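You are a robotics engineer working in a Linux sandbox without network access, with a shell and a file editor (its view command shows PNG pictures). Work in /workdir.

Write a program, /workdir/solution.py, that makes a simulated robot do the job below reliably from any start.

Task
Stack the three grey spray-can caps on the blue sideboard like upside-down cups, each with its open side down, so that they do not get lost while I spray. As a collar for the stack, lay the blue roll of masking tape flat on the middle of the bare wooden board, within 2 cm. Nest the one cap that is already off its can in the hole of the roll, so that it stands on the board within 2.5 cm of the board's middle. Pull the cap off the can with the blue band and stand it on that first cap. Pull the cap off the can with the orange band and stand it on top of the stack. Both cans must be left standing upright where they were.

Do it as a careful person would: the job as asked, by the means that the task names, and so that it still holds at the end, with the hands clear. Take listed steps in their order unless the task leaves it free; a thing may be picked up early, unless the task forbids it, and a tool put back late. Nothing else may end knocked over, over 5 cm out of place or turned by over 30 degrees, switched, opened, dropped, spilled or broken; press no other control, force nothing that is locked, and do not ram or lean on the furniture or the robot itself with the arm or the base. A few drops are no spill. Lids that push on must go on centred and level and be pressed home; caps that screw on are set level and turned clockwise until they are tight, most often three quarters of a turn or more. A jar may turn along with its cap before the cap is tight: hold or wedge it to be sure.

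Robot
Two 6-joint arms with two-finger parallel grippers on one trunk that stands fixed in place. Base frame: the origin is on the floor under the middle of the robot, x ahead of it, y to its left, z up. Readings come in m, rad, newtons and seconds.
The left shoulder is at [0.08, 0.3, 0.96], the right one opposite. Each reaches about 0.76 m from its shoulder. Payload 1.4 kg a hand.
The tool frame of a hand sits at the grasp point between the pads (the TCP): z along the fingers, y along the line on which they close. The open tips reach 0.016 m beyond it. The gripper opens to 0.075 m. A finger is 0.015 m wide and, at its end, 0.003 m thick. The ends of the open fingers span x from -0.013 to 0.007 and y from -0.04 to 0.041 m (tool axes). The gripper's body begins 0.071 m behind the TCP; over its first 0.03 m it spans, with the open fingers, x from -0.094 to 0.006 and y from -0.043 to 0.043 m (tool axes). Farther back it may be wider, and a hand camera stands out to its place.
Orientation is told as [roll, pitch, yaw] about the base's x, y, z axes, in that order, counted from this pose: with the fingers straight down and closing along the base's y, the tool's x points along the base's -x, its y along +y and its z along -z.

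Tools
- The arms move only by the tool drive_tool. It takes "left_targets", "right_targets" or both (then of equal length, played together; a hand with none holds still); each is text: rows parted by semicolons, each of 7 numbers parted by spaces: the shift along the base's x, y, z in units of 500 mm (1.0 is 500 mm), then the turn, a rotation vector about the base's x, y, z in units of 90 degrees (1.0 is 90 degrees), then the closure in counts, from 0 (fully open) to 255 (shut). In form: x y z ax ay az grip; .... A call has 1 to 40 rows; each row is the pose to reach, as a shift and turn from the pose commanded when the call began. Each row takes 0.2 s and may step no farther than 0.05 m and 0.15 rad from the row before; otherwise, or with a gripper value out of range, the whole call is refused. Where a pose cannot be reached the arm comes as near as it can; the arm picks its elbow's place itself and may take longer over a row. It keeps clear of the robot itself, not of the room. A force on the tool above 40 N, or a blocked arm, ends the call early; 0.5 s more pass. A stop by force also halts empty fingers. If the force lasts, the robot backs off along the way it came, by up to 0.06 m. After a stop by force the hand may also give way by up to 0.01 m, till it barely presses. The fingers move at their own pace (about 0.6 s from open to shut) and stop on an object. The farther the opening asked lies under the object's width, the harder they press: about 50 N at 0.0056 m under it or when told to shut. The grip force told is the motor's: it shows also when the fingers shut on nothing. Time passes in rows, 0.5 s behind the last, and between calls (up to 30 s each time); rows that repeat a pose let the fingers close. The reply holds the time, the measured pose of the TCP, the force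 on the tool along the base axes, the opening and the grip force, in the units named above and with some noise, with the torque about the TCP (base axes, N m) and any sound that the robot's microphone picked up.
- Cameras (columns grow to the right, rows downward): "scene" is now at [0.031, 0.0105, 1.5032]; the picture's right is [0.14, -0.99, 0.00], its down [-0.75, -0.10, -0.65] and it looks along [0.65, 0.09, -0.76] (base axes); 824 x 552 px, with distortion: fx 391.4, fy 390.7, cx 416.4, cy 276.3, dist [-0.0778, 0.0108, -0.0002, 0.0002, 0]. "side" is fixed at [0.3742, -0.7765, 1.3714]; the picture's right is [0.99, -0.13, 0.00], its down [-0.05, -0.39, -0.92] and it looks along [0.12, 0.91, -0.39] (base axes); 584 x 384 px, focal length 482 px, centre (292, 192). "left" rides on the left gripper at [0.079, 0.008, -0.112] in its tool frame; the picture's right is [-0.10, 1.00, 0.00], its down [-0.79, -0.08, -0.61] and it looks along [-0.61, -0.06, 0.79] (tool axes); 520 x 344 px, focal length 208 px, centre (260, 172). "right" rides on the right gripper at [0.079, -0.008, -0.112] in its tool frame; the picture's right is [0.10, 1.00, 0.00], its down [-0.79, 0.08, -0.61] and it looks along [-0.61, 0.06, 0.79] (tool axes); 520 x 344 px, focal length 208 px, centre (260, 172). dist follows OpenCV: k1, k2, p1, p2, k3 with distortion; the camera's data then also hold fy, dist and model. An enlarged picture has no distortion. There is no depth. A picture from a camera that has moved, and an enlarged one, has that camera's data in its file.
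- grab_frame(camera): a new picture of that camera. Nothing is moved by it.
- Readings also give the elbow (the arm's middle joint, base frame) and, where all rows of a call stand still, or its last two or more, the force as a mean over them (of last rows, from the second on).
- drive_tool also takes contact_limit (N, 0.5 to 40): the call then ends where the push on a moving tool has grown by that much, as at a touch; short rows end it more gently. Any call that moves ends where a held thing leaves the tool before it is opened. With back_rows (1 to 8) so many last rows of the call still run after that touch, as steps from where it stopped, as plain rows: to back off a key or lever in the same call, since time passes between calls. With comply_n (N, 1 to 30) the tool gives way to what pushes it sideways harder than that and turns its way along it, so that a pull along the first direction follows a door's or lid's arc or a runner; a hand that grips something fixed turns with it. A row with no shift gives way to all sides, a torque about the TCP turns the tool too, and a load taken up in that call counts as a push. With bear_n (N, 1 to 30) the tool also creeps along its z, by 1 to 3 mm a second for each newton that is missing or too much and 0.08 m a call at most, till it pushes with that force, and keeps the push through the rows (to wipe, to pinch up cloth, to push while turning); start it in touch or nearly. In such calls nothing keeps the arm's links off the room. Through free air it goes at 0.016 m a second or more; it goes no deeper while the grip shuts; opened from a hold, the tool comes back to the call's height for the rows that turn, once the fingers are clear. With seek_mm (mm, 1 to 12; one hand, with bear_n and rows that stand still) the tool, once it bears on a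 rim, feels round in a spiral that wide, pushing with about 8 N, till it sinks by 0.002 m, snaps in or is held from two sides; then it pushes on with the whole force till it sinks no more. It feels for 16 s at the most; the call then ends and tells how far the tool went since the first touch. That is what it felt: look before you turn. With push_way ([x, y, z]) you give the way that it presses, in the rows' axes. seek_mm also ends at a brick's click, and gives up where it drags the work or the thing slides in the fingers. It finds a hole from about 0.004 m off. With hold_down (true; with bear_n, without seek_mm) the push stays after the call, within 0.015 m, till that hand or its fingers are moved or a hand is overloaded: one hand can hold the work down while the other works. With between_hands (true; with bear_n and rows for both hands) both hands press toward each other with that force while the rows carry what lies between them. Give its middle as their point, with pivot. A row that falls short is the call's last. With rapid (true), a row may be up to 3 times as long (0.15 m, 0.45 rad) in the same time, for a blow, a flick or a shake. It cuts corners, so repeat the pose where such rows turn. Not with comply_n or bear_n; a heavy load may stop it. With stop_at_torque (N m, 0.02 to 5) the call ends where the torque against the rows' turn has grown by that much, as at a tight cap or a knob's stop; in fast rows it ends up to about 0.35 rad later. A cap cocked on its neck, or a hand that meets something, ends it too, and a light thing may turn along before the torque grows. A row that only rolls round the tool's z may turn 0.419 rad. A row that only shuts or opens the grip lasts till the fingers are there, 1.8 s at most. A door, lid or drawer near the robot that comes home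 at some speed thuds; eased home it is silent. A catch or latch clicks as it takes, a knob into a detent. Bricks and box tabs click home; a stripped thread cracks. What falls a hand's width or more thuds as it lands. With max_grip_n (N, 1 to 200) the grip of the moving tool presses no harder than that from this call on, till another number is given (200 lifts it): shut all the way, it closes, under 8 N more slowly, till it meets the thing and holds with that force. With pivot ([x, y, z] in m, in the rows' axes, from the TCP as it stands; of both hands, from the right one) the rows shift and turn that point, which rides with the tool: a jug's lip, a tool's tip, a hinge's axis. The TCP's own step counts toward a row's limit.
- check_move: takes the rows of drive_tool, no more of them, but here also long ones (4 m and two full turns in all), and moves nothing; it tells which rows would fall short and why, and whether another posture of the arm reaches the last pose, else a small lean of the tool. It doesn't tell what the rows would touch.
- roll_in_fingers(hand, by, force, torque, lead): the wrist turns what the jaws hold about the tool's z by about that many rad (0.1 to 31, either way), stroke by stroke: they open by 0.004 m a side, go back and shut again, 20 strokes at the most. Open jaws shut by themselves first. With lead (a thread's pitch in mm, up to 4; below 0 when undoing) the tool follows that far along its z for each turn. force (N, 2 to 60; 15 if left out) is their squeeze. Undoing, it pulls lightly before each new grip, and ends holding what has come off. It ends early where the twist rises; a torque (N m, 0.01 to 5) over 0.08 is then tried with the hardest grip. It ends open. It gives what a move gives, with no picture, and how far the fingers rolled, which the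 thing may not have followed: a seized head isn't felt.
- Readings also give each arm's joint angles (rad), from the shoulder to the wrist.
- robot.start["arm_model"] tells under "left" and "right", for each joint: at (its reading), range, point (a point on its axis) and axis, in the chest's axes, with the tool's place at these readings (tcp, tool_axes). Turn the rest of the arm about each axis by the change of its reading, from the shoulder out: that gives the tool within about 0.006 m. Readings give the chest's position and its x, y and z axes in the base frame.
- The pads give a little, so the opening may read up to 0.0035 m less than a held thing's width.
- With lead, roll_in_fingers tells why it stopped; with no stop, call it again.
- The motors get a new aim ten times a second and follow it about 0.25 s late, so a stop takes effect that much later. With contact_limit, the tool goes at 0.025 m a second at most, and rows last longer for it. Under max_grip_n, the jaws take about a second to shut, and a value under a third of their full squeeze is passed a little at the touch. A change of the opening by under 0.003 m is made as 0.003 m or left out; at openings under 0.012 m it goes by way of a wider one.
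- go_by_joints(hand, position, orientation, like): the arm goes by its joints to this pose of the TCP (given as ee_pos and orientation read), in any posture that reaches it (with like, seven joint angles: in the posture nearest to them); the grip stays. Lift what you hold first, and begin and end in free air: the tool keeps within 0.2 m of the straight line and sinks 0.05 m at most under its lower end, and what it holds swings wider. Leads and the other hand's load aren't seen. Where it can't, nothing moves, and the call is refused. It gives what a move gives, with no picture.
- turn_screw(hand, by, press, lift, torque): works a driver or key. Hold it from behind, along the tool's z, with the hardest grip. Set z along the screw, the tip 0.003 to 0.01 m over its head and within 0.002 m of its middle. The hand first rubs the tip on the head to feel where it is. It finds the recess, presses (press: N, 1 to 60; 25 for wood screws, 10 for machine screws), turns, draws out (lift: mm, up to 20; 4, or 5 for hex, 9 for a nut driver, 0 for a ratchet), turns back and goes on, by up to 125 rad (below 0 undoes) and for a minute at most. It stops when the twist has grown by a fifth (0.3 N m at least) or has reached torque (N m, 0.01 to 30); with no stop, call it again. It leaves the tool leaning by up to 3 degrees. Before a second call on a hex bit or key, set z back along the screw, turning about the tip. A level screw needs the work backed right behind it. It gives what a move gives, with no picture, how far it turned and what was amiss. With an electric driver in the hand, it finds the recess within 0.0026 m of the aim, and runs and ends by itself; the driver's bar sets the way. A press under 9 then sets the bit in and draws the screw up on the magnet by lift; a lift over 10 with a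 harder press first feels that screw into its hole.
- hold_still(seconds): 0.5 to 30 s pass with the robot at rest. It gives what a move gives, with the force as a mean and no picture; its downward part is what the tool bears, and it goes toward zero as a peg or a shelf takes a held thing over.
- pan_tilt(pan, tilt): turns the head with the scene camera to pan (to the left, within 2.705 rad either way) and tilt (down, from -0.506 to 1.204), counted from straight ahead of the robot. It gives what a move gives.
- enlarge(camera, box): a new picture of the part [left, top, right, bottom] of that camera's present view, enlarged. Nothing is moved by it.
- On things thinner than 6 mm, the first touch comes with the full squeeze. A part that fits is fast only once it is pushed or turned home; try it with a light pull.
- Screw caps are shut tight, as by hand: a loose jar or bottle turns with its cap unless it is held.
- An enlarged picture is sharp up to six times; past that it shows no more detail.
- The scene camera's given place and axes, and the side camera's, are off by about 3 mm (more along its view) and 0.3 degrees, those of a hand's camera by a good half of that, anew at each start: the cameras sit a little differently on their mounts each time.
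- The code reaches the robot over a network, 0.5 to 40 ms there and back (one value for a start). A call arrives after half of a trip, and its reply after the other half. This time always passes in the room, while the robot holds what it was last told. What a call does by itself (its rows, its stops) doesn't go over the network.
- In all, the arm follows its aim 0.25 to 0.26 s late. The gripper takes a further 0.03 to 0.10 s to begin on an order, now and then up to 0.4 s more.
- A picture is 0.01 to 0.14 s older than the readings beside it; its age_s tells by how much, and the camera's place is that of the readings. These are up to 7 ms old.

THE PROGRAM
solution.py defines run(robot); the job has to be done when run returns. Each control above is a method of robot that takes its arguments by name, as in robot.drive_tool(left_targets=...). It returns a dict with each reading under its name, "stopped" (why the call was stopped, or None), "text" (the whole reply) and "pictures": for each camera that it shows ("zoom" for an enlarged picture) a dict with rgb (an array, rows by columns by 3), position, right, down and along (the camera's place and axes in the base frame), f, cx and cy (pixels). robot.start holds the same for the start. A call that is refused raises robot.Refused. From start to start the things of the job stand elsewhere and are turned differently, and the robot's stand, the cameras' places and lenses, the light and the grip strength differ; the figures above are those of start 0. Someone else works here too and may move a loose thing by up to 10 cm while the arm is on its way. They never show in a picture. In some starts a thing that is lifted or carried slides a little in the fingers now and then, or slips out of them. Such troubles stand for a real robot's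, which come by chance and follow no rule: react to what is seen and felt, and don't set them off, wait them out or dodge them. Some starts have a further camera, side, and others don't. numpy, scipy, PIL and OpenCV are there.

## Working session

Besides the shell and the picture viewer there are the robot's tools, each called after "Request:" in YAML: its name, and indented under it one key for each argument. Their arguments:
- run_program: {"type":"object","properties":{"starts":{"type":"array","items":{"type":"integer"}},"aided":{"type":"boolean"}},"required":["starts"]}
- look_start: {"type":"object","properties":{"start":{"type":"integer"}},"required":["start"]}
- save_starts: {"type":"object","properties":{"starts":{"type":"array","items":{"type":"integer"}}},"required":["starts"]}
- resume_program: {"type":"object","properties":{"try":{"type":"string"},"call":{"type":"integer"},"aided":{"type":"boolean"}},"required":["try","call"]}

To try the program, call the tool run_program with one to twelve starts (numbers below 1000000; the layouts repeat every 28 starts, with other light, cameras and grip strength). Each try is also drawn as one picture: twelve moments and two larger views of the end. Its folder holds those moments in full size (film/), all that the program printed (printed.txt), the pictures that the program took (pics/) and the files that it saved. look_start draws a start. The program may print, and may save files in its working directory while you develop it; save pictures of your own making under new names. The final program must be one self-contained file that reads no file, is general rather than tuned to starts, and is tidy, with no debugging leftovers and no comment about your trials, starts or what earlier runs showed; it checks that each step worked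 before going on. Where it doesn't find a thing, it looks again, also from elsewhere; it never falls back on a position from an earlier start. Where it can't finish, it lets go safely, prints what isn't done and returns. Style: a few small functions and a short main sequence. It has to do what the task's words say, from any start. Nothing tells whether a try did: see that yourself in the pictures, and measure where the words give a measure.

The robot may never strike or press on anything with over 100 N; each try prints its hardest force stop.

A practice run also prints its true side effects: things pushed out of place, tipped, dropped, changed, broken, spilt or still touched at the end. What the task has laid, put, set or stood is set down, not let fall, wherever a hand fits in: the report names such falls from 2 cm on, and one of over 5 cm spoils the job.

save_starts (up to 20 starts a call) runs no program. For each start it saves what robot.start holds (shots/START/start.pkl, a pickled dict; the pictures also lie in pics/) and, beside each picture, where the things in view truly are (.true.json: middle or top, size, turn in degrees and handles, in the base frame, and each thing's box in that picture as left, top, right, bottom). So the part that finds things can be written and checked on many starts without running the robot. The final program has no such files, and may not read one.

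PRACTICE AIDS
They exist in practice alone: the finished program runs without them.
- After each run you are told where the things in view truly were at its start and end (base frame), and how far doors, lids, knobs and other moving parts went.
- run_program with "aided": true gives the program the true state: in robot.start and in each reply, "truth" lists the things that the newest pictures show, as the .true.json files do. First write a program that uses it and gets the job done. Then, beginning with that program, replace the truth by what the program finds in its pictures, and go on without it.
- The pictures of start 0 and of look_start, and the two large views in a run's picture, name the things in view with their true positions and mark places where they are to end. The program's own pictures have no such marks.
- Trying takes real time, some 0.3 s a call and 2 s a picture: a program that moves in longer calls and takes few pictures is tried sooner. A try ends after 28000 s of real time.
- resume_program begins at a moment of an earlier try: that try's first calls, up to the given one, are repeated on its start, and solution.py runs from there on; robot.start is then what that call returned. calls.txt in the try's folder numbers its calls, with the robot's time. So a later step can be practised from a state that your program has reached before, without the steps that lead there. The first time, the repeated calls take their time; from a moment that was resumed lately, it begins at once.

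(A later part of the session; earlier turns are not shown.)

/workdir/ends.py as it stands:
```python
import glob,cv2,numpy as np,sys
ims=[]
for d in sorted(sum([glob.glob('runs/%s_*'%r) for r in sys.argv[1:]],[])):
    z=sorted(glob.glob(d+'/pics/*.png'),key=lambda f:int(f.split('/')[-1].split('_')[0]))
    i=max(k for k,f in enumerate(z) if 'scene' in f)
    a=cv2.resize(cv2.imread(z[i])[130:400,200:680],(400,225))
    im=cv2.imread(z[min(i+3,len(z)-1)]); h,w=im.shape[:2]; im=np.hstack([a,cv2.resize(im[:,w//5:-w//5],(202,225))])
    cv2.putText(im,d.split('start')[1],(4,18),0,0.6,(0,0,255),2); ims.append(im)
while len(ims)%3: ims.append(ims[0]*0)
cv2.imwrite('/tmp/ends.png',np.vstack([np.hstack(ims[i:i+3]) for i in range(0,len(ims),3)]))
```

Request:
run_program:
  starts: [1,3,6,9,12,14,17,20,22,24,26,27]
  aided: true

```text
start 1: the program ran to its end; ended at 858 s after 705 calls; force stops 0; side effects: none; picture: runs/074_start1/film.png
truly, at the start (base frame, m): masking tape middle [0.478, 0.012, 0.812], turned 6.0 degrees; bare sample board middle [0.647, -0.116, 0.809], turned 74.0 degrees; lid middle [0.46, -0.139, 0.826], turned 90.0 degrees; spray can middle [0.595, 0.091, 0.889], turned -15.0 degrees; lid middle [0.595, 0.091, 0.973], turned -15.0 degrees; spray can middle [0.432, -0.238, 0.889], turned 40.0 degrees; lid middle [0.432, -0.238, 0.973], turned 40.0 degrees; dial middle [0.47, 0.341, 0.848], turned to 0.0 degrees (shut 0.0, open 355.0); kitchen timer middle [0.47, 0.341, 0.817], turned 90.0 degrees; kitchen scale middle [0.66, 0.291, 0.809], turned 90.0 degrees; hand vacuum power button middle [0.556, -0.442, 0.952], slid to -0.0 (shut 0.0, open 0.002); top sideboard drawer middle [0.524, -0.15, 0.63], slid to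 0.0 (shut 0.0, open 0.308); hand vacuum middle [0.57, -0.521, 0.876], turned 100.0 degrees; kitchen scale tare button middle [0.746, 0.346, 0.819], slid to -0.0 (shut 0.0, open 0.002)
truly, at the end (base frame, m): masking tape middle [0.651, -0.114, 0.83], turned 20.0 degrees; bare sample board middle [0.647, -0.116, 0.809], turned 74.0 degrees; lid middle [0.652, -0.114, 0.844], turned 137.0 degrees; spray can middle [0.594, 0.094, 0.889], turned -48.0 degrees; lid middle [0.653, -0.116, 0.895], turned -96.0 degrees; spray can middle [0.425, -0.226, 0.889], turned 101.0 degrees; lid middle [0.656, -0.115, 0.947], turned -174.0 degrees; hand vacuum power button middle [0.556, -0.442, 0.952], slid to -0.0 (shut 0.0, open 0.002); dial middle [0.47, 0.341, 0.848], turned to 0.0 degrees (shut 0.0, open 355.0); kitchen timer middle [0.47, 0.341, 0.817], turned 90.0 degrees; hand vacuum middle [0.57, -0.521, 0.876], turned 100.0 degrees
truly, parts that move: dial turns from 0 (shut) to 355 (open) degrees: 0 at the start, 0 to 0 on the way, 0 at the end; hand vacuum power button slides from 0 (shut) to 2 (open) mm: -0 at the start, -0 to -0 on the way, -0 at the end; top sideboard drawer slides from 0 (shut) to 308 (open) mm: 0 at the start, 0 to 0 on the way, 0 at the end; kitchen scale tare button slides from 0 (shut) to 2 (open) mm: -0 at the start, -0 to -0 on the way, -0 at the end; left sideboard door turns from 0 (shut) to 108 (open) degrees: 0 at the start, 0 to 0 on the way, 0 at the end
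#249 Thrown on the dome 351.0 0.67
#253 Setback: the right hand has lost what it held.
#508 Thrown on the dome 182.0 0.67
#512 Setback: the left hand has lost what it held.
#705 The caps are stacked in the roll and both cans are in their places.

start 3: the program ran to its end; ended at 932 s after 769 calls; force stops 0; side effects: none; picture: runs/074_start3/film.png
truly, at the start (base frame, m): masking tape middle [0.446, 0.001, 0.812], turned -87.0 degrees; bare sample board middle [0.645, 0.033, 0.809], turned 106.0 degrees; lid middle [0.46, -0.126, 0.826], turned 90.0 degrees; spray can middle [0.449, 0.131, 0.889], turned 142.0 degrees; lid middle [0.449, 0.131, 0.973], turned 142.0 degrees; spray can middle [0.511, -0.205, 0.889], turned 91.0 degrees; lid middle [0.511, -0.205, 0.973], turned 91.0 degrees; dial middle [0.47, 0.354, 0.848], turned to 0.0 degrees (shut 0.0, open 355.0); kitchen timer middle [0.47, 0.354, 0.817], turned 90.0 degrees; hand vacuum power button middle [0.556, -0.442, 0.952], slid to -0.0 (shut 0.0, open 0.002); hand vacuum middle [0.57, -0.521, 0.876], turned 100.0 degrees; kitchen scale middle [0.66, 0.304, 0.809], turned 90.0 degrees; top sideboard drawer middle [0.524, -0.15, 0.63], slid to 0.0 (shut 0.0, open 0.308); kitchen scale tare button middle [0.746, 0.359, 0.819], slid to -0.0 (shut 0.0, open 0.002)
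truly, at the end (base frame, m): masking tape middle [0.64, 0.033, 0.83], turned -76.0 degrees; bare sample board middle [0.645, 0.033, 0.809], turned 106.0 degrees; lid middle [0.641, 0.032, 0.844], turned 121.0 degrees; spray can middle [0.443, 0.132, 0.889], turned 127.0 degrees; lid middle [0.638, 0.035, 0.895], turned 93.0 degrees; spray can middle [0.512, -0.203, 0.889], turned -123.0 degrees; lid middle [0.637, 0.033, 0.947], turned -43.0 degrees; hand vacuum power button middle [0.556, -0.442, 0.952], slid to -0.0 (shut 0.0, open 0.002); dial middle [0.47, 0.354, 0.848], turned to 0.0 degrees (shut 0.0, open 355.0); kitchen timer middle [0.47, 0.354, 0.817], turned 90.0 degrees; hand vacuum middle [0.57, -0.521, 0.876], turned 100.0 degrees
truly, parts that move: dial turns from 0 (shut) to 355 (open) degrees: 0 at the start, 0 to 0 on the way, 0 at the end; hand vacuum power button slides from 0 (shut) to 2 (open) mm: -0 at the start, -0 to -0 on the way, -0 at the end; top sideboard drawer slides from 0 (shut) to 308 (open) mm: 0 at the start, 0 to 0 on the way, 0 at the end; kitchen scale tare button slides from 0 (shut) to 2 (open) mm: -0 at the start, -0 to -0 on the way, -0 at the end; left sideboard door turns from 0 (shut) to 108 (open) degrees: 0 at the start, 0 to 0 on the way, 0 at the end
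#222 Thrown on the dome 95.0 0.59
#226 Setback: the right hand has lost what it held.
#483 Thrown on the dome 95.0 0.44
#487 Setback: the left hand has lost what it held.
#571 Thrown on the dome 286.0 0.35
#575 Setback: the left hand has lost what it held.
#769 The caps are stacked in the roll and both cans are in their places.

start 6: the program ran to its end; ended at 1410 s after 868 calls; force stops 0; side effects: none; picture: runs/074_start6/film.png
truly, at the start (base frame, m): masking tape middle [0.423, 0.005, 0.812], turned 85.0 degrees; bare sample board middle [0.691, 0.03, 0.809], turned -8.0 degrees; lid middle [0.46, -0.102, 0.826], turned 90.0 degrees; spray can middle [0.445, 0.166, 0.889], turned 90.0 degrees; lid middle [0.445, 0.166, 0.973], turned 90.0 degrees; spray can middle [0.495, -0.202, 0.889], turned -88.0 degrees; lid middle [0.495, -0.202, 0.973], turned -88.0 degrees; dial middle [0.47, 0.378, 0.848], turned to 0.0 degrees (shut 0.0, open 355.0); kitchen timer middle [0.47, 0.378, 0.817], turned 90.0 degrees; hand vacuum middle [0.57, -0.521, 0.876], turned 100.0 degrees; kitchen scale middle [0.66, 0.328, 0.809], turned 90.0 degrees; top sideboard drawer middle [0.524, -0.15, 0.63], slid to 0.0 (shut 0.0, open 0.308); kitchen scale tare button middle [0.746, 0.383, 0.819], slid to -0.0 (shut 0.0, open 0.002)
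truly, at the end (base frame, m): masking tape middle [0.683, 0.032, 0.83], turned 92.0 degrees; bare sample board middle [0.691, 0.03, 0.809], turned -8.0 degrees; lid middle [0.683, 0.031, 0.844], turned 117.0 degrees; spray can middle [0.442, 0.171, 0.889], turned -50.0 degrees; lid middle [0.682, 0.03, 0.895], turned 2.0 degrees; spray can middle [0.501, -0.193, 0.889], turned -38.0 degrees; lid middle [0.782, -0.252, 0.833], turned 169.0 degrees; hand vacuum power button middle [0.556, -0.442, 0.952], slid to -0.0 (shut 0.0, open 0.002); dial middle [0.47, 0.378, 0.848], turned to 0.0 degrees (shut 0.0, open 355.0); kitchen timer middle [0.47, 0.378, 0.817], turned 90.0 degrees; hand vacuum middle [0.57, -0.521, 0.876], turned 100.0 degrees
truly, parts that move: dial turns from 0 (shut) to 355 (open) degrees: 0 at the start, 0 to 0 on the way, 0 at the end; top sideboard drawer slides from 0 (shut) to 308 (open) mm: 0 at the start, 0 to 0 on the way, 0 at the end; kitchen scale tare button slides from 0 (shut) to 2 (open) mm: -0 at the start, -0 to -0 on the way, -0 at the end; hand vacuum power button slides from 0 (shut) to 2 (open) mm: -0 at the start, -0 to -0 on the way, -0 at the end; left sideboard door turns from 0 (shut) to 108 (open) degrees: 0 at the start, 0 to 0 on the way, 0 at the end
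#223 Thrown on the dome 347.0 0.47
#227 Setback: the right hand has lost what it held.
#306 Thrown on the dome 65.0 0.87
#310 Setback: the right hand has lost what it held.
#543 Thrown on the dome 97.0 0.38
#547 Setback: the left hand has lost what it held.
#598 Setback: the can has slid in the fingers.
#634 Setback: the can has slid in the fingers.
#669 Setback: the right arm did not get there.
#701 SOUND heard: thud
#719 STOP stopped in row 23 (right hand): the held thing left the tool; the commanded pose is now the measured one
#719 Setback: stopped in row 23 (right hand): the held thing left the tool; the commanded pose is now the measured 
#786 Setback: there is no clear way for the right arm.
#796 Setback: there is no clear way for the right arm.
#806 Setback: there is no clear way for the right arm.
#817 Setback: there is no clear way for the right arm.
#827 Setback: there is no clear way for the right arm.
#837 Setback: there is no clear way for the right arm.
#847 Setback: there is no clear way for the right arm.
#857 Setback: there is no clear way for the right arm.
#868 Setback: there is no clear way for the right arm.
#868 The job is not done: a cap does not stand with its open side down, and the stack has 2 of its three caps.

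start 9: the program ran to its end; ended at 937 s after 826 calls; force stops 0; side effects: spray paint tipped; spray paint was pushed out of place; picture: runs/074_start9/film.png
truly, at the start (base frame, m): masking tape middle [0.445, 0.066, 0.812], turned 94.0 degrees; bare sample board middle [0.628, -0.057, 0.809], turned -16.0 degrees; lid middle [0.46, -0.085, 0.826], turned 90.0 degrees; spray can middle [0.533, 0.206, 0.889], turned -160.0 degrees; lid middle [0.533, 0.206, 0.973], turned -160.0 degrees; spray can middle [0.449, -0.229, 0.889], turned 121.0 degrees; lid middle [0.449, -0.229, 0.973], turned 121.0 degrees; dial middle [0.47, 0.395, 0.848], turned to 0.0 degrees (shut 0.0, open 355.0); kitchen timer middle [0.47, 0.395, 0.817], turned 90.0 degrees; kitchen scale middle [0.66, 0.345, 0.809], turned 90.0 degrees; hand vacuum power button middle [0.556, -0.442, 0.952], slid to -0.0 (shut 0.0, open 0.002); hand vacuum middle [0.57, -0.521, 0.876], turned 100.0 degrees; top sideboard drawer middle [0.524, -0.15, 0.63], slid to 0.0 (shut 0.0, open 0.308)
truly, at the end (base frame, m): masking tape middle [0.631, -0.055, 0.83], turned 107.0 degrees; bare sample board middle [0.628, -0.057, 0.809], turned -16.0 degrees; lid middle [0.63, -0.056, 0.844], turned 85.0 degrees; spray can middle [0.532, 0.205, 0.889], turned 76.0 degrees; lid middle [0.63, -0.056, 0.895], turned 117.0 degrees; spray can middle [0.51, -0.151, 0.833], turned -152.0 degrees; lid middle [0.633, -0.053, 0.947], turned -56.0 degrees; dial middle [0.47, 0.395, 0.848], turned to 0.0 degrees (shut 0.0, open 355.0); hand vacuum power button middle [0.556, -0.442, 0.952], slid to -0.0 (shut 0.0, open 0.002); kitchen timer middle [0.47, 0.395, 0.817], turned 90.0 degrees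; hand vacuum middle [0.57, -0.521, 0.876], turned 100.0 degrees
truly, parts that move: dial turns from 0 (shut) to 355 (open) degrees: 0 at the start, 0 to 0 on the way, 0 at the end; hand vacuum power button slides from 0 (shut) to 2 (open) mm: -0 at the start, -0 to -0 on the way, -0 at the end; top sideboard drawer slides from 0 (shut) to 308 (open) mm: 0 at the start, 0 to 0 on the way, 0 at the end; kitchen scale tare button slides from 0 (shut) to 2 (open) mm: -0 at the start, -0 to -0 on the way, -0 at the end; left sideboard door turns from 0 (shut) to 108 (open) degrees: 0 at the start, 0 to 0 on the way, 0 at the end
#236 Thrown on the dome 18.0 0.36
#240 Setback: the right hand has lost what it held.
#354 Thrown on the dome 156.0 0.46
#358 Setback: the right hand has lost what it held.
#621 Thrown on the dome 167.0 0.89
#625 Setback: the left hand has lost what it held.
#761 STOP stopped in row 14 (right hand): the held thing left the tool; the commanded pose is now the measured one
#761 Setback: stopped in row 14 (right hand): the held thing left the tool; the commanded pose is now the measured 
#772 Setback: the can with the orange band was not found.
#780 Setback: the can with the orange band was not found.
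#787 Setback: the can with the orange band was not found.
#795 Setback: the can with the orange band was not found.
#803 Setback: the can with the orange band was not found.
#810 Setback: the can with the orange band was not found.
#818 Setback: the can with the orange band was not found.
#826 Setback: the can with the orange band was not found.
#826 The job is not done: the can with the orange band was not found, and the stack has 3 of its three caps.

start 12: the program ran to its end; ended at 1030 s after 792 calls; force stops 0; side effects: none; picture: runs/074_start12/film.png
truly, at the start (base frame, m): masking tape middle [0.455, -0.076, 0.812], turned -37.0 degrees; bare sample board middle [0.669, -0.146, 0.809], turned -6.0 degrees; lid middle [0.46, -0.21, 0.826], turned 90.0 degrees; spray can middle [0.623, 0.053, 0.889], turned 110.0 degrees; lid middle [0.623, 0.053, 0.973], turned 110.0 degrees; spray can middle [0.549, -0.312, 0.889], turned 95.0 degrees; lid middle [0.549, -0.312, 0.973], turned 95.0 degrees; dial middle [0.47, 0.27, 0.848], turned to 0.0 degrees (shut 0.0, open 355.0); kitchen timer middle [0.47, 0.27, 0.817], turned 90.0 degrees; kitchen scale middle [0.66, 0.22, 0.809], turned 90.0 degrees; hand vacuum middle [0.57, -0.571, 0.876], turned 100.0 degrees; top sideboard drawer middle [0.524, -0.2, 0.63], slid to 0.0 (shut 0.0, open 0.308); kitchen scale tare button middle [0.746, 0.275, 0.819], slid to -0.0 (shut 0.0, open 0.002)
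truly, at the end (base frame, m): masking tape middle [0.671, -0.148, 0.83], turned -46.0 degrees; bare sample board middle [0.669, -0.146, 0.809], turned -6.0 degrees; lid middle [0.671, -0.147, 0.844], turned 92.0 degrees; spray can middle [0.624, 0.05, 0.889], turned -9.0 degrees; lid middle [0.673, -0.147, 0.895], turned -153.0 degrees; spray can middle [0.549, -0.311, 0.889], turned 93.0 degrees; lid middle [0.676, -0.144, 0.947], turned -123.0 degrees; hand vacuum power button middle [0.556, -0.492, 0.952], slid to -0.0 (shut 0.0, open 0.002); dial middle [0.47, 0.27, 0.848], turned to 0.0 degrees (shut 0.0, open 355.0); kitchen timer middle [0.47, 0.27, 0.817], turned 90.0 degrees; hand vacuum middle [0.57, -0.571, 0.876], turned 100.0 degrees
truly, parts that move: dial turns from 0 (shut) to 355 (open) degrees: 0 at the start, 0 to 0 on the way, 0 at the end; top sideboard drawer slides from 0 (shut) to 308 (open) mm: 0 at the start, 0 to 0 on the way, 0 at the end; kitchen scale tare button slides from 0 (shut) to 2 (open) mm: -0 at the start, -0 to -0 on the way, -0 at the end; hand vacuum power button slides from 0 (shut) to 2 (open) mm: -0 at the start, -0 to -0 on the way, -0 at the end
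#186 Setback: the can has slid in the fingers.
#193 SOUND heard: snap
#267 Thrown on the dome 178.0 0.56
#271 Setback: the right hand has lost what it held.
#347 Thrown on the dome 61.0 0.43
#351 Setback: the right hand has lost what it held.
#438 Thrown on the dome 201.0 0.53
#442 Setback: the right hand has lost what it held.
#792 The caps are stacked in the roll and both cans are in their places.

start 14: the program ran to its end; ended at 1072 s after 856 calls; force stops 0; side effects: none; picture: runs/074_start14/film.png
truly, at the start (base frame, m): masking tape middle [0.45, 0.189, 0.812], turned -93.0 degrees; bare sample board middle [0.646, 0.048, 0.809], turned -88.0 degrees; lid middle [0.46, 0.046, 0.826], turned 90.0 degrees; spray can middle [0.511, 0.325, 0.889], turned -45.0 degrees; lid middle [0.511, 0.325, 0.973], turned -45.0 degrees; spray can middle [0.498, -0.071, 0.889], turned 170.0 degrees; lid middle [0.498, -0.071, 0.973], turned 170.0 degrees; hand vacuum power button middle [0.556, -0.392, 0.952], slid to -0.0 (shut 0.0, open 0.002); hand vacuum middle [0.57, -0.471, 0.876], turned 100.0 degrees; dial middle [0.47, 0.526, 0.848], turned to 0.0 degrees (shut 0.0, open 355.0); kitchen timer middle [0.47, 0.526, 0.817], turned 90.0 degrees; top sideboard drawer middle [0.524, -0.1, 0.63], slid to 0.0 (shut 0.0, open 0.308); kitchen scale middle [0.66, 0.476, 0.809], turned 90.0 degrees
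truly, at the end (base frame, m): masking tape middle [0.646, 0.048, 0.83], turned -108.0 degrees; bare sample board middle [0.646, 0.048, 0.809], turned -88.0 degrees; lid middle [0.644, 0.047, 0.844], turned 99.0 degrees; spray can middle [0.505, 0.312, 0.889], turned -149.0 degrees; lid middle [0.642, 0.047, 0.895], turned -130.0 degrees; spray can middle [0.497, -0.068, 0.889], turned -44.0 degrees; lid middle [0.643, 0.046, 0.947], turned -84.0 degrees; hand vacuum power button middle [0.556, -0.392, 0.952], slid to -0.0 (shut 0.0, open 0.002); dial middle [0.47, 0.526, 0.848], turned to 0.0 degrees (shut 0.0, open 355.0); kitchen timer middle [0.47, 0.526, 0.817], turned 90.0 degrees; hand vacuum middle [0.57, -0.471, 0.876], turned 100.0 degrees
truly, parts that move: hand vacuum power button slides from 0 (shut) to 2 (open) mm: -0 at the start, -0 to -0 on the way, -0 at the end; dial turns from 0 (shut) to 355 (open) degrees: 0 at the start, 0 to 0 on the way, 0 at the end; top sideboard drawer slides from 0 (shut) to 308 (open) mm: 0 at the start, 0 to 0 on the way, 0 at the end; kitchen scale tare button slides from 0 (shut) to 2 (open) mm: -0 at the start, -0 to -0 on the way, -0 at the end
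#239 STOP stopped in row 9 (right hand): the arm was blocked; the commanded pose is now the measured one
#240 Setback: the cap does not come off.
#320 Thrown on the dome 95.0 0.75
#324 Setback: the right hand has lost what it held.
#397 Setback: the left hand does not see the thing where it was.
#409 Setback: the left hand does not see the thing where it was.
#590 Thrown on the dome 352.0 0.36
#594 Setback: the left hand has lost what it held.
#684 Thrown on the dome 52.0 0.47
#688 Setback: the left hand has lost what it held.
#856 The caps are stacked in the roll and both cans are in their places.

start 17: the program ran to its end; ended at 864 s after 665 calls; force stops 0; side effects: none; picture: runs/074_start17/film.png
truly, at the start (base frame, m): masking tape middle [0.438, -0.008, 0.812], turned 9.0 degrees; bare sample board middle [0.653, 0.007, 0.809], turned 170.0 degrees; lid middle [0.46, -0.124, 0.826], turned 90.0 degrees; spray can middle [0.445, 0.172, 0.889], turned -154.0 degrees; lid middle [0.445, 0.172, 0.973], turned -154.0 degrees; spray can middle [0.519, -0.261, 0.889], turned -162.0 degrees; lid middle [0.519, -0.261, 0.973], turned -162.0 degrees; dial middle [0.47, 0.356, 0.848], turned to 0.0 degrees (shut 0.0, open 355.0); kitchen timer middle [0.47, 0.356, 0.817], turned 90.0 degrees; kitchen scale middle [0.66, 0.306, 0.809], turned 90.0 degrees; hand vacuum power button middle [0.556, -0.442, 0.952], slid to -0.0 (shut 0.0, open 0.002); hand vacuum middle [0.57, -0.521, 0.876], turned 100.0 degrees; kitchen scale tare button middle [0.746, 0.361, 0.819], slid to -0.0 (shut 0.0, open 0.002); top sideboard drawer middle [0.524, -0.15, 0.63], slid to 0.0 (shut 0.0, open 0.308)
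truly, at the end (base frame, m): masking tape middle [0.648, 0.008, 0.83], turned 16.0 degrees; bare sample board middle [0.653, 0.007, 0.809], turned 170.0 degrees; lid middle [0.647, 0.01, 0.844], turned 120.0 degrees; spray can middle [0.447, 0.17, 0.889], turned -179.0 degrees; lid middle [0.647, 0.01, 0.895], turned 104.0 degrees; spray can middle [0.517, -0.259, 0.889], turned -89.0 degrees; lid middle [0.647, 0.01, 0.947], turned -49.0 degrees; hand vacuum power button middle [0.556, -0.442, 0.952], slid to -0.0 (shut 0.0, open 0.002); dial middle [0.47, 0.356, 0.848], turned to 0.0 degrees (shut 0.0, open 355.0); kitchen timer middle [0.47, 0.356, 0.817], turned 90.0 degrees; hand vacuum middle [0.57, -0.521, 0.876], turned 100.0 degrees
truly, parts that move: dial turns from 0 (shut) to 355 (open) degrees: 0 at the start, 0 to 0 on the way, 0 at the end; hand vacuum power button slides from 0 (shut) to 2 (open) mm: -0 at the start, -0 to -0 on the way, -0 at the end; kitchen scale tare button slides from 0 (shut) to 2 (open) mm: -0 at the start, -0 to -0 on the way, -0 at the end; top sideboard drawer slides from 0 (shut) to 308 (open) mm: 0 at the start, 0 to 0 on the way, 0 at the end
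#173 Setback: the can has slid in the fingers.
#254 Thrown on the dome 193.0 0.86
#258 Setback: the right hand has lost what it held.
#491 Thrown on the dome 182.0 0.84
#495 Setback: the left hand has lost what it held.
#665 The caps are stacked in the roll and both cans are in their places.

start 20: the program ran to its end; ended at 980 s after 782 calls; force stops 0; side effects: none; picture: runs/074_start20/film.png
truly, at the start (base frame, m): masking tape middle [0.404, 0.008, 0.812], turned -21.0 degrees; bare sample board middle [0.634, -0.009, 0.809], turned 40.0 degrees; lid middle [0.41, -0.123, 0.826], turned 90.0 degrees; spray can middle [0.368, 0.242, 0.889], turned -86.0 degrees; lid middle [0.368, 0.242, 0.973], turned -86.0 degrees; spray can middle [0.527, -0.204, 0.889], turned -12.0 degrees; lid middle [0.527, -0.204, 0.973], turned -12.0 degrees; dial middle [0.42, 0.357, 0.848], turned to 0.0 degrees (shut 0.0, open 355.0); kitchen timer middle [0.42, 0.357, 0.817], turned 90.0 degrees; kitchen scale middle [0.61, 0.307, 0.809], turned 90.0 degrees; hand vacuum power button middle [0.506, -0.442, 0.952], slid to -0.0 (shut 0.0, open 0.002); hand vacuum middle [0.52, -0.521, 0.876], turned 100.0 degrees; top sideboard drawer middle [0.474, -0.15, 0.63], slid to 0.0 (shut 0.0, open 0.308)
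truly, at the end (base frame, m): masking tape middle [0.635, -0.008, 0.83], turned -27.0 degrees; bare sample board middle [0.634, -0.009, 0.809], turned 40.0 degrees; lid middle [0.638, -0.007, 0.844], turned 116.0 degrees; spray can middle [0.372, 0.241, 0.889], turned -43.0 degrees; lid middle [0.637, -0.01, 0.895], turned -65.0 degrees; spray can middle [0.524, -0.204, 0.889], turned 65.0 degrees; lid middle [0.639, -0.01, 0.947], turned 87.0 degrees; hand vacuum power button middle [0.506, -0.442, 0.952], slid to -0.0 (shut 0.0, open 0.002); dial middle [0.42, 0.357, 0.848], turned to 0.0 degrees (shut 0.0, open 355.0); kitchen timer middle [0.42, 0.357, 0.817], turned 90.0 degrees; hand vacuum middle [0.52, -0.521, 0.876], turned 100.0 degrees; kitchen scale middle [0.61, 0.307, 0.809], turned 90.0 degrees
truly, parts that move: dial turns from 0 (shut) to 355 (open) degrees: 0 at the start, 0 to 0 on the way, 0 at the end; hand vacuum power button slides from 0 (shut) to 2 (open) mm: -0 at the start, -0 to -0 on the way, -0 at the end; top sideboard drawer slides from 0 (shut) to 308 (open) mm: 0 at the start, 0 to 0 on the way, 0 at the end; kitchen scale tare button slides from 0 (shut) to 2 (open) mm: -0 at the start, -0 to -0 on the way, -0 at the end; middle sideboard drawer slides from 0 (shut) to 308 (open) mm: 0 at the start, 0 to 0 on the way, 0 at the end
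#217 Thrown on the dome 135.0 0.66
#221 Setback: the left hand has lost what it held.
#315 STOP stopped in row 8 (right hand): the held thing left the tool; the commanded pose is now the measured one
#315 Setback: stopped in row 8 (right hand): the held thing left the tool; the commanded pose is now the measured o
#481 Thrown on the dome 40.0 0.37
#485 Setback: the left hand has lost what it held.
#581 Thrown on the dome 247.0 0.88
#585 Setback: the left hand has lost what it held.
#782 The caps are stacked in the roll and both cans are in their places.

start 22: the program ran to its end; ended at 815 s after 639 calls; force stops 0; side effects: none; picture: runs/074_start22/film.png
truly, at the start (base frame, m): masking tape middle [0.429, -0.029, 0.812], turned 173.0 degrees; bare sample board middle [0.627, -0.102, 0.809], turned 112.0 degrees; lid middle [0.41, -0.15, 0.826], turned 90.0 degrees; spray can middle [0.431, 0.089, 0.889], turned 95.0 degrees; lid middle [0.431, 0.089, 0.973], turned 95.0 degrees; spray can middle [0.425, -0.238, 0.889], turned 4.0 degrees; lid middle [0.425, -0.238, 0.973], turned 4.0 degrees; dial middle [0.42, 0.33, 0.848], turned to 0.0 degrees (shut 0.0, open 355.0); kitchen timer middle [0.42, 0.33, 0.817], turned 90.0 degrees; hand vacuum middle [0.52, -0.521, 0.876], turned 100.0 degrees; kitchen scale middle [0.61, 0.28, 0.809], turned 90.0 degrees; kitchen scale tare button middle [0.696, 0.335, 0.819], slid to -0.0 (shut 0.0, open 0.002); top sideboard drawer middle [0.474, -0.15, 0.63], slid to 0.0 (shut 0.0, open 0.308)
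truly, at the end (base frame, m): masking tape middle [0.629, -0.103, 0.83], turned 145.0 degrees; bare sample board middle [0.627, -0.102, 0.809], turned 112.0 degrees; lid middle [0.63, -0.104, 0.844], turned 136.0 degrees; spray can middle [0.423, 0.087, 0.889], turned 21.0 degrees; lid middle [0.63, -0.106, 0.895], turned 4.0 degrees; spray can middle [0.427, -0.242, 0.889], turned 79.0 degrees; lid middle [0.633, -0.105, 0.947], turned 26.0 degrees; hand vacuum power button middle [0.506, -0.442, 0.952], slid to -0.0 (shut 0.0, open 0.002); dial middle [0.42, 0.33, 0.848], turned to 0.0 degrees (shut 0.0, open 355.0); hand vacuum middle [0.52, -0.521, 0.876], turned 100.0 degrees; kitchen timer middle [0.42, 0.33, 0.817], turned 90.0 degrees; kitchen scale middle [0.61, 0.28, 0.809], turned 90.0 degrees
truly, parts that move: dial turns from 0 (shut) to 355 (open) degrees: 0 at the start, 0 to 0 on the way, 0 at the end; kitchen scale tare button slides from 0 (shut) to 2 (open) mm: -0 at the start, -0 to -0 on the way, -0 at the end; top sideboard drawer slides from 0 (shut) to 308 (open) mm: 0 at the start, 0 to 0 on the way, 0 at the end; hand vacuum power button slides from 0 (shut) to 2 (open) mm: -0 at the start, -0 to -0 on the way, -0 at the end; left sideboard door turns from 0 (shut) to 108 (open) degrees: 0 at the start, 0 to 0 on the way, 0 at the end
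#185 Thrown on the dome 240.0 0.76
#189 Setback: the right hand has lost what it held.
#438 Thrown on the dome 258.0 0.91
#442 Setback: the left hand has lost what it held.
#638 The caps are stacked in the roll and both cans are in their places.

start 24: the program ran to its end; ended at 971 s after 789 calls; force stops 0; side effects: none; picture: runs/074_start24/film.png
truly, at the start (base frame, m): masking tape middle [0.491, 0.142, 0.812], turned 115.0 degrees; bare sample board middle [0.698, -0.053, 0.809], turned 68.0 degrees; lid middle [0.46, -0.062, 0.826], turned 90.0 degrees; spray can middle [0.478, 0.286, 0.889], turned -48.0 degrees; lid middle [0.478, 0.286, 0.973], turned -48.0 degrees; spray can middle [0.462, -0.182, 0.889], turned 158.0 degrees; lid middle [0.462, -0.182, 0.973], turned 158.0 degrees; dial middle [0.47, 0.418, 0.848], turned to 0.0 degrees (shut 0.0, open 355.0); kitchen timer middle [0.47, 0.418, 0.817], turned 90.0 degrees; hand vacuum power button middle [0.556, -0.442, 0.952], slid to -0.0 (shut 0.0, open 0.002); hand vacuum middle [0.57, -0.521, 0.876], turned 100.0 degrees; top sideboard drawer middle [0.524, -0.15, 0.63], slid to 0.0 (shut 0.0, open 0.308); kitchen scale middle [0.66, 0.368, 0.809], turned 90.0 degrees
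truly, at the end (base frame, m): masking tape middle [0.688, -0.054, 0.83], turned 90.0 degrees; bare sample board middle [0.698, -0.053, 0.809], turned 68.0 degrees; lid middle [0.687, -0.058, 0.844], turned 65.0 degrees; spray can middle [0.479, 0.274, 0.889], turned -54.0 degrees; lid middle [0.687, -0.059, 0.895], turned -74.0 degrees; spray can middle [0.465, -0.191, 0.889], turned -159.0 degrees; lid middle [0.69, -0.058, 0.947], turned 168.0 degrees; dial middle [0.47, 0.418, 0.848], turned to 0.0 degrees (shut 0.0, open 355.0); hand vacuum power button middle [0.556, -0.442, 0.952], slid to -0.0 (shut 0.0, open 0.002); kitchen timer middle [0.47, 0.418, 0.817], turned 90.0 degrees; hand vacuum middle [0.57, -0.521, 0.876], turned 100.0 degrees
truly, parts that move: dial turns from 0 (shut) to 355 (open) degrees: 0 at the start, 0 to 0 on the way, 0 at the end; hand vacuum power button slides from 0 (shut) to 2 (open) mm: -0 at the start, -0 to -0 on the way, -0 at the end; top sideboard drawer slides from 0 (shut) to 308 (open) mm: 0 at the start, 0 to 0 on the way, 0 at the end; kitchen scale tare button slides from 0 (shut) to 2 (open) mm: -0 at the start, -0 to -0 on the way, -0 at the end; left sideboard door turns from 0 (shut) to 108 (open) degrees: 0 at the start, 0 to 0 on the way, 0 at the end
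#232 Thrown on the dome 60.0 0.93
#236 Setback: the right hand has lost what it held.
#348 STOP stopped in row 1 (left hand): the held thing left the tool; the commanded pose is now the measured one
#348 Setback: stopped in row 1 (left hand): the held thing left the tool; the commanded pose is now the measured on
#391 STOP stopped in row 2 (left hand): the arm was blocked; the commanded pose is now the measured one
#391 Setback: stopped in row 2 (left hand): the arm was blocked; the commanded pose is now the measured one.
#584 Thrown on the dome 295.0 0.88
#588 Setback: the left hand has lost what it held.
#789 The caps are stacked in the roll and both cans are in their places.

start 26: the program ran to its end; ended at 800 s after 637 calls; force stops 0; side effects: none; picture: runs/074_start26/film.png
truly, at the start (base frame, m): masking tape middle [0.45, -0.02, 0.812], turned 143.0 degrees; bare sample board middle [0.655, -0.143, 0.809], turned -54.0 degrees; lid middle [0.46, -0.172, 0.826], turned 90.0 degrees; spray can middle [0.423, 0.132, 0.889], turned 28.0 degrees; lid middle [0.423, 0.132, 0.973], turned 28.0 degrees; spray can middle [0.437, -0.309, 0.889], turned -158.0 degrees; lid middle [0.437, -0.309, 0.973], turned -158.0 degrees; dial middle [0.47, 0.308, 0.848], turned to 0.0 degrees (shut 0.0, open 355.0); kitchen timer middle [0.47, 0.308, 0.817], turned 90.0 degrees; kitchen scale middle [0.66, 0.258, 0.809], turned 90.0 degrees; top sideboard drawer middle [0.524, -0.2, 0.63], slid to 0.0 (shut 0.0, open 0.308); kitchen scale tare button middle [0.746, 0.313, 0.819], slid to -0.0 (shut 0.0, open 0.002); hand vacuum power button middle [0.556, -0.492, 0.952], slid to -0.0 (shut 0.0, open 0.002); hand vacuum middle [0.57, -0.571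, 0.876], turned 100.0 degrees
truly, at the end (base frame, m): masking tape middle [0.657, -0.144, 0.83], turned 105.0 degrees; bare sample board middle [0.655, -0.143, 0.809], turned -54.0 degrees; lid middle [0.657, -0.144, 0.844], turned 87.0 degrees; spray can middle [0.425, 0.13, 0.889], turned -48.0 degrees; lid middle [0.658, -0.146, 0.895], turned -63.0 degrees; spray can middle [0.425, -0.309, 0.889], turned -110.0 degrees; lid middle [0.66, -0.146, 0.947], turned -131.0 degrees; dial middle [0.47, 0.308, 0.848], turned to 0.0 degrees (shut 0.0, open 355.0); hand vacuum power button middle [0.556, -0.492, 0.952], slid to -0.0 (shut 0.0, open 0.002); kitchen timer middle [0.47, 0.308, 0.817], turned 90.0 degrees; hand vacuum middle [0.57, -0.571, 0.876], turned 100.0 degrees
truly, parts that move: dial turns from 0 (shut) to 355 (open) degrees: 0 at the start, 0 to 0 on the way, 0 at the end; top sideboard drawer slides from 0 (shut) to 308 (open) mm: 0 at the start, 0 to 0 on the way, 0 at the end; kitchen scale tare button slides from 0 (shut) to 2 (open) mm: -0 at the start, -0 to -0 on the way, -0 at the end; hand vacuum power button slides from 0 (shut) to 2 (open) mm: -0 at the start, -0 to -0 on the way, -0 at the end
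#212 Thrown on the dome 320.0 0.67
#216 Setback: the right hand has lost what it held.
#455 Thrown on the dome 210.0 0.46
#459 Setback: the left hand has lost what it held.
#637 The caps are stacked in the roll and both cans are in their places.

start 27: the program ran to its end; ended at 975 s after 815 calls; force stops 0; side effects: none; picture: runs/074_start27/film.png
truly, at the start (base frame, m): masking tape middle [0.463, 0.137, 0.812], turned -87.0 degrees; bare sample board middle [0.655, 0.207, 0.809], turned -38.0 degrees; lid middle [0.46, 0.028, 0.826], turned 90.0 degrees; spray can middle [0.471, 0.296, 0.889], turned -149.0 degrees; lid middle [0.471, 0.296, 0.973], turned -149.0 degrees; spray can middle [0.551, -0.117, 0.889], turned -68.0 degrees; lid middle [0.551, -0.117, 0.973], turned -68.0 degrees; hand vacuum power button middle [0.556, -0.442, 0.952], slid to -0.0 (shut 0.0, open 0.002); hand vacuum middle [0.57, -0.521, 0.876], turned 100.0 degrees; dial middle [0.47, 0.508, 0.848], turned to 0.0 degrees (shut 0.0, open 355.0); kitchen timer middle [0.47, 0.508, 0.817], turned 90.0 degrees; top sideboard drawer middle [0.524, -0.15, 0.63], slid to 0.0 (shut 0.0, open 0.308); kitchen scale middle [0.66, 0.458, 0.809], turned 90.0 degrees
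truly, at the end (base frame, m): masking tape middle [0.658, 0.209, 0.83], turned -51.0 degrees; bare sample board middle [0.655, 0.207, 0.809], turned -38.0 degrees; lid middle [0.66, 0.212, 0.844], turned 125.0 degrees; spray can middle [0.461, 0.293, 0.889], turned 138.0 degrees; lid middle [0.659, 0.213, 0.895], turned 109.0 degrees; spray can middle [0.558, -0.1, 0.889], turned 23.0 degrees; lid middle [0.662, 0.213, 0.947], turned 97.0 degrees; hand vacuum power button middle [0.556, -0.442, 0.952], slid to -0.0 (shut 0.0, open 0.002); dial middle [0.47, 0.508, 0.848], turned to 0.0 degrees (shut 0.0, open 355.0); kitchen timer middle [0.47, 0.508, 0.817], turned 90.0 degrees; hand vacuum middle [0.57, -0.521, 0.876], turned 100.0 degrees
truly, parts that move: hand vacuum power button slides from 0 (shut) to 2 (open) mm: -0 at the start, -0 to -0 on the way, -0 at the end; dial turns from 0 (shut) to 355 (open) degrees: 0 at the start, 0 to 0 on the way, 0 at the end; top sideboard drawer slides from 0 (shut) to 308 (open) mm: 0 at the start, 0 to 0 on the way, 0 at the end; kitchen scale tare button slides from 0 (shut) to 2 (open) mm: -0 at the start, -0 to -0 on the way, -0 at the end; left sideboard door turns from 0 (shut) to 108 (open) degrees: 0 at the start, 0 to 0 on the way, 0 at the end; middle sideboard drawer slides from 0 (shut) to 308 (open) mm: 0 at the start, 0 to 0 on the way, 0 at the end
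#236 Thrown on the dome 194.0 0.86
#240 Setback: the right hand has lost what it held.
#512 Thrown on the dome 68.0 0.31
#516 Setback: the left hand has lost what it held.
#600 Thrown on the dome 347.0 0.64
#604 Setback: the left hand has lost what it held.
#815 The caps are stacked in the roll and both cans are in their places.
```

```bash
cd /workdir && cp good_069.py solution.py; python3 ends.py 074
```

```text
(no output)
```

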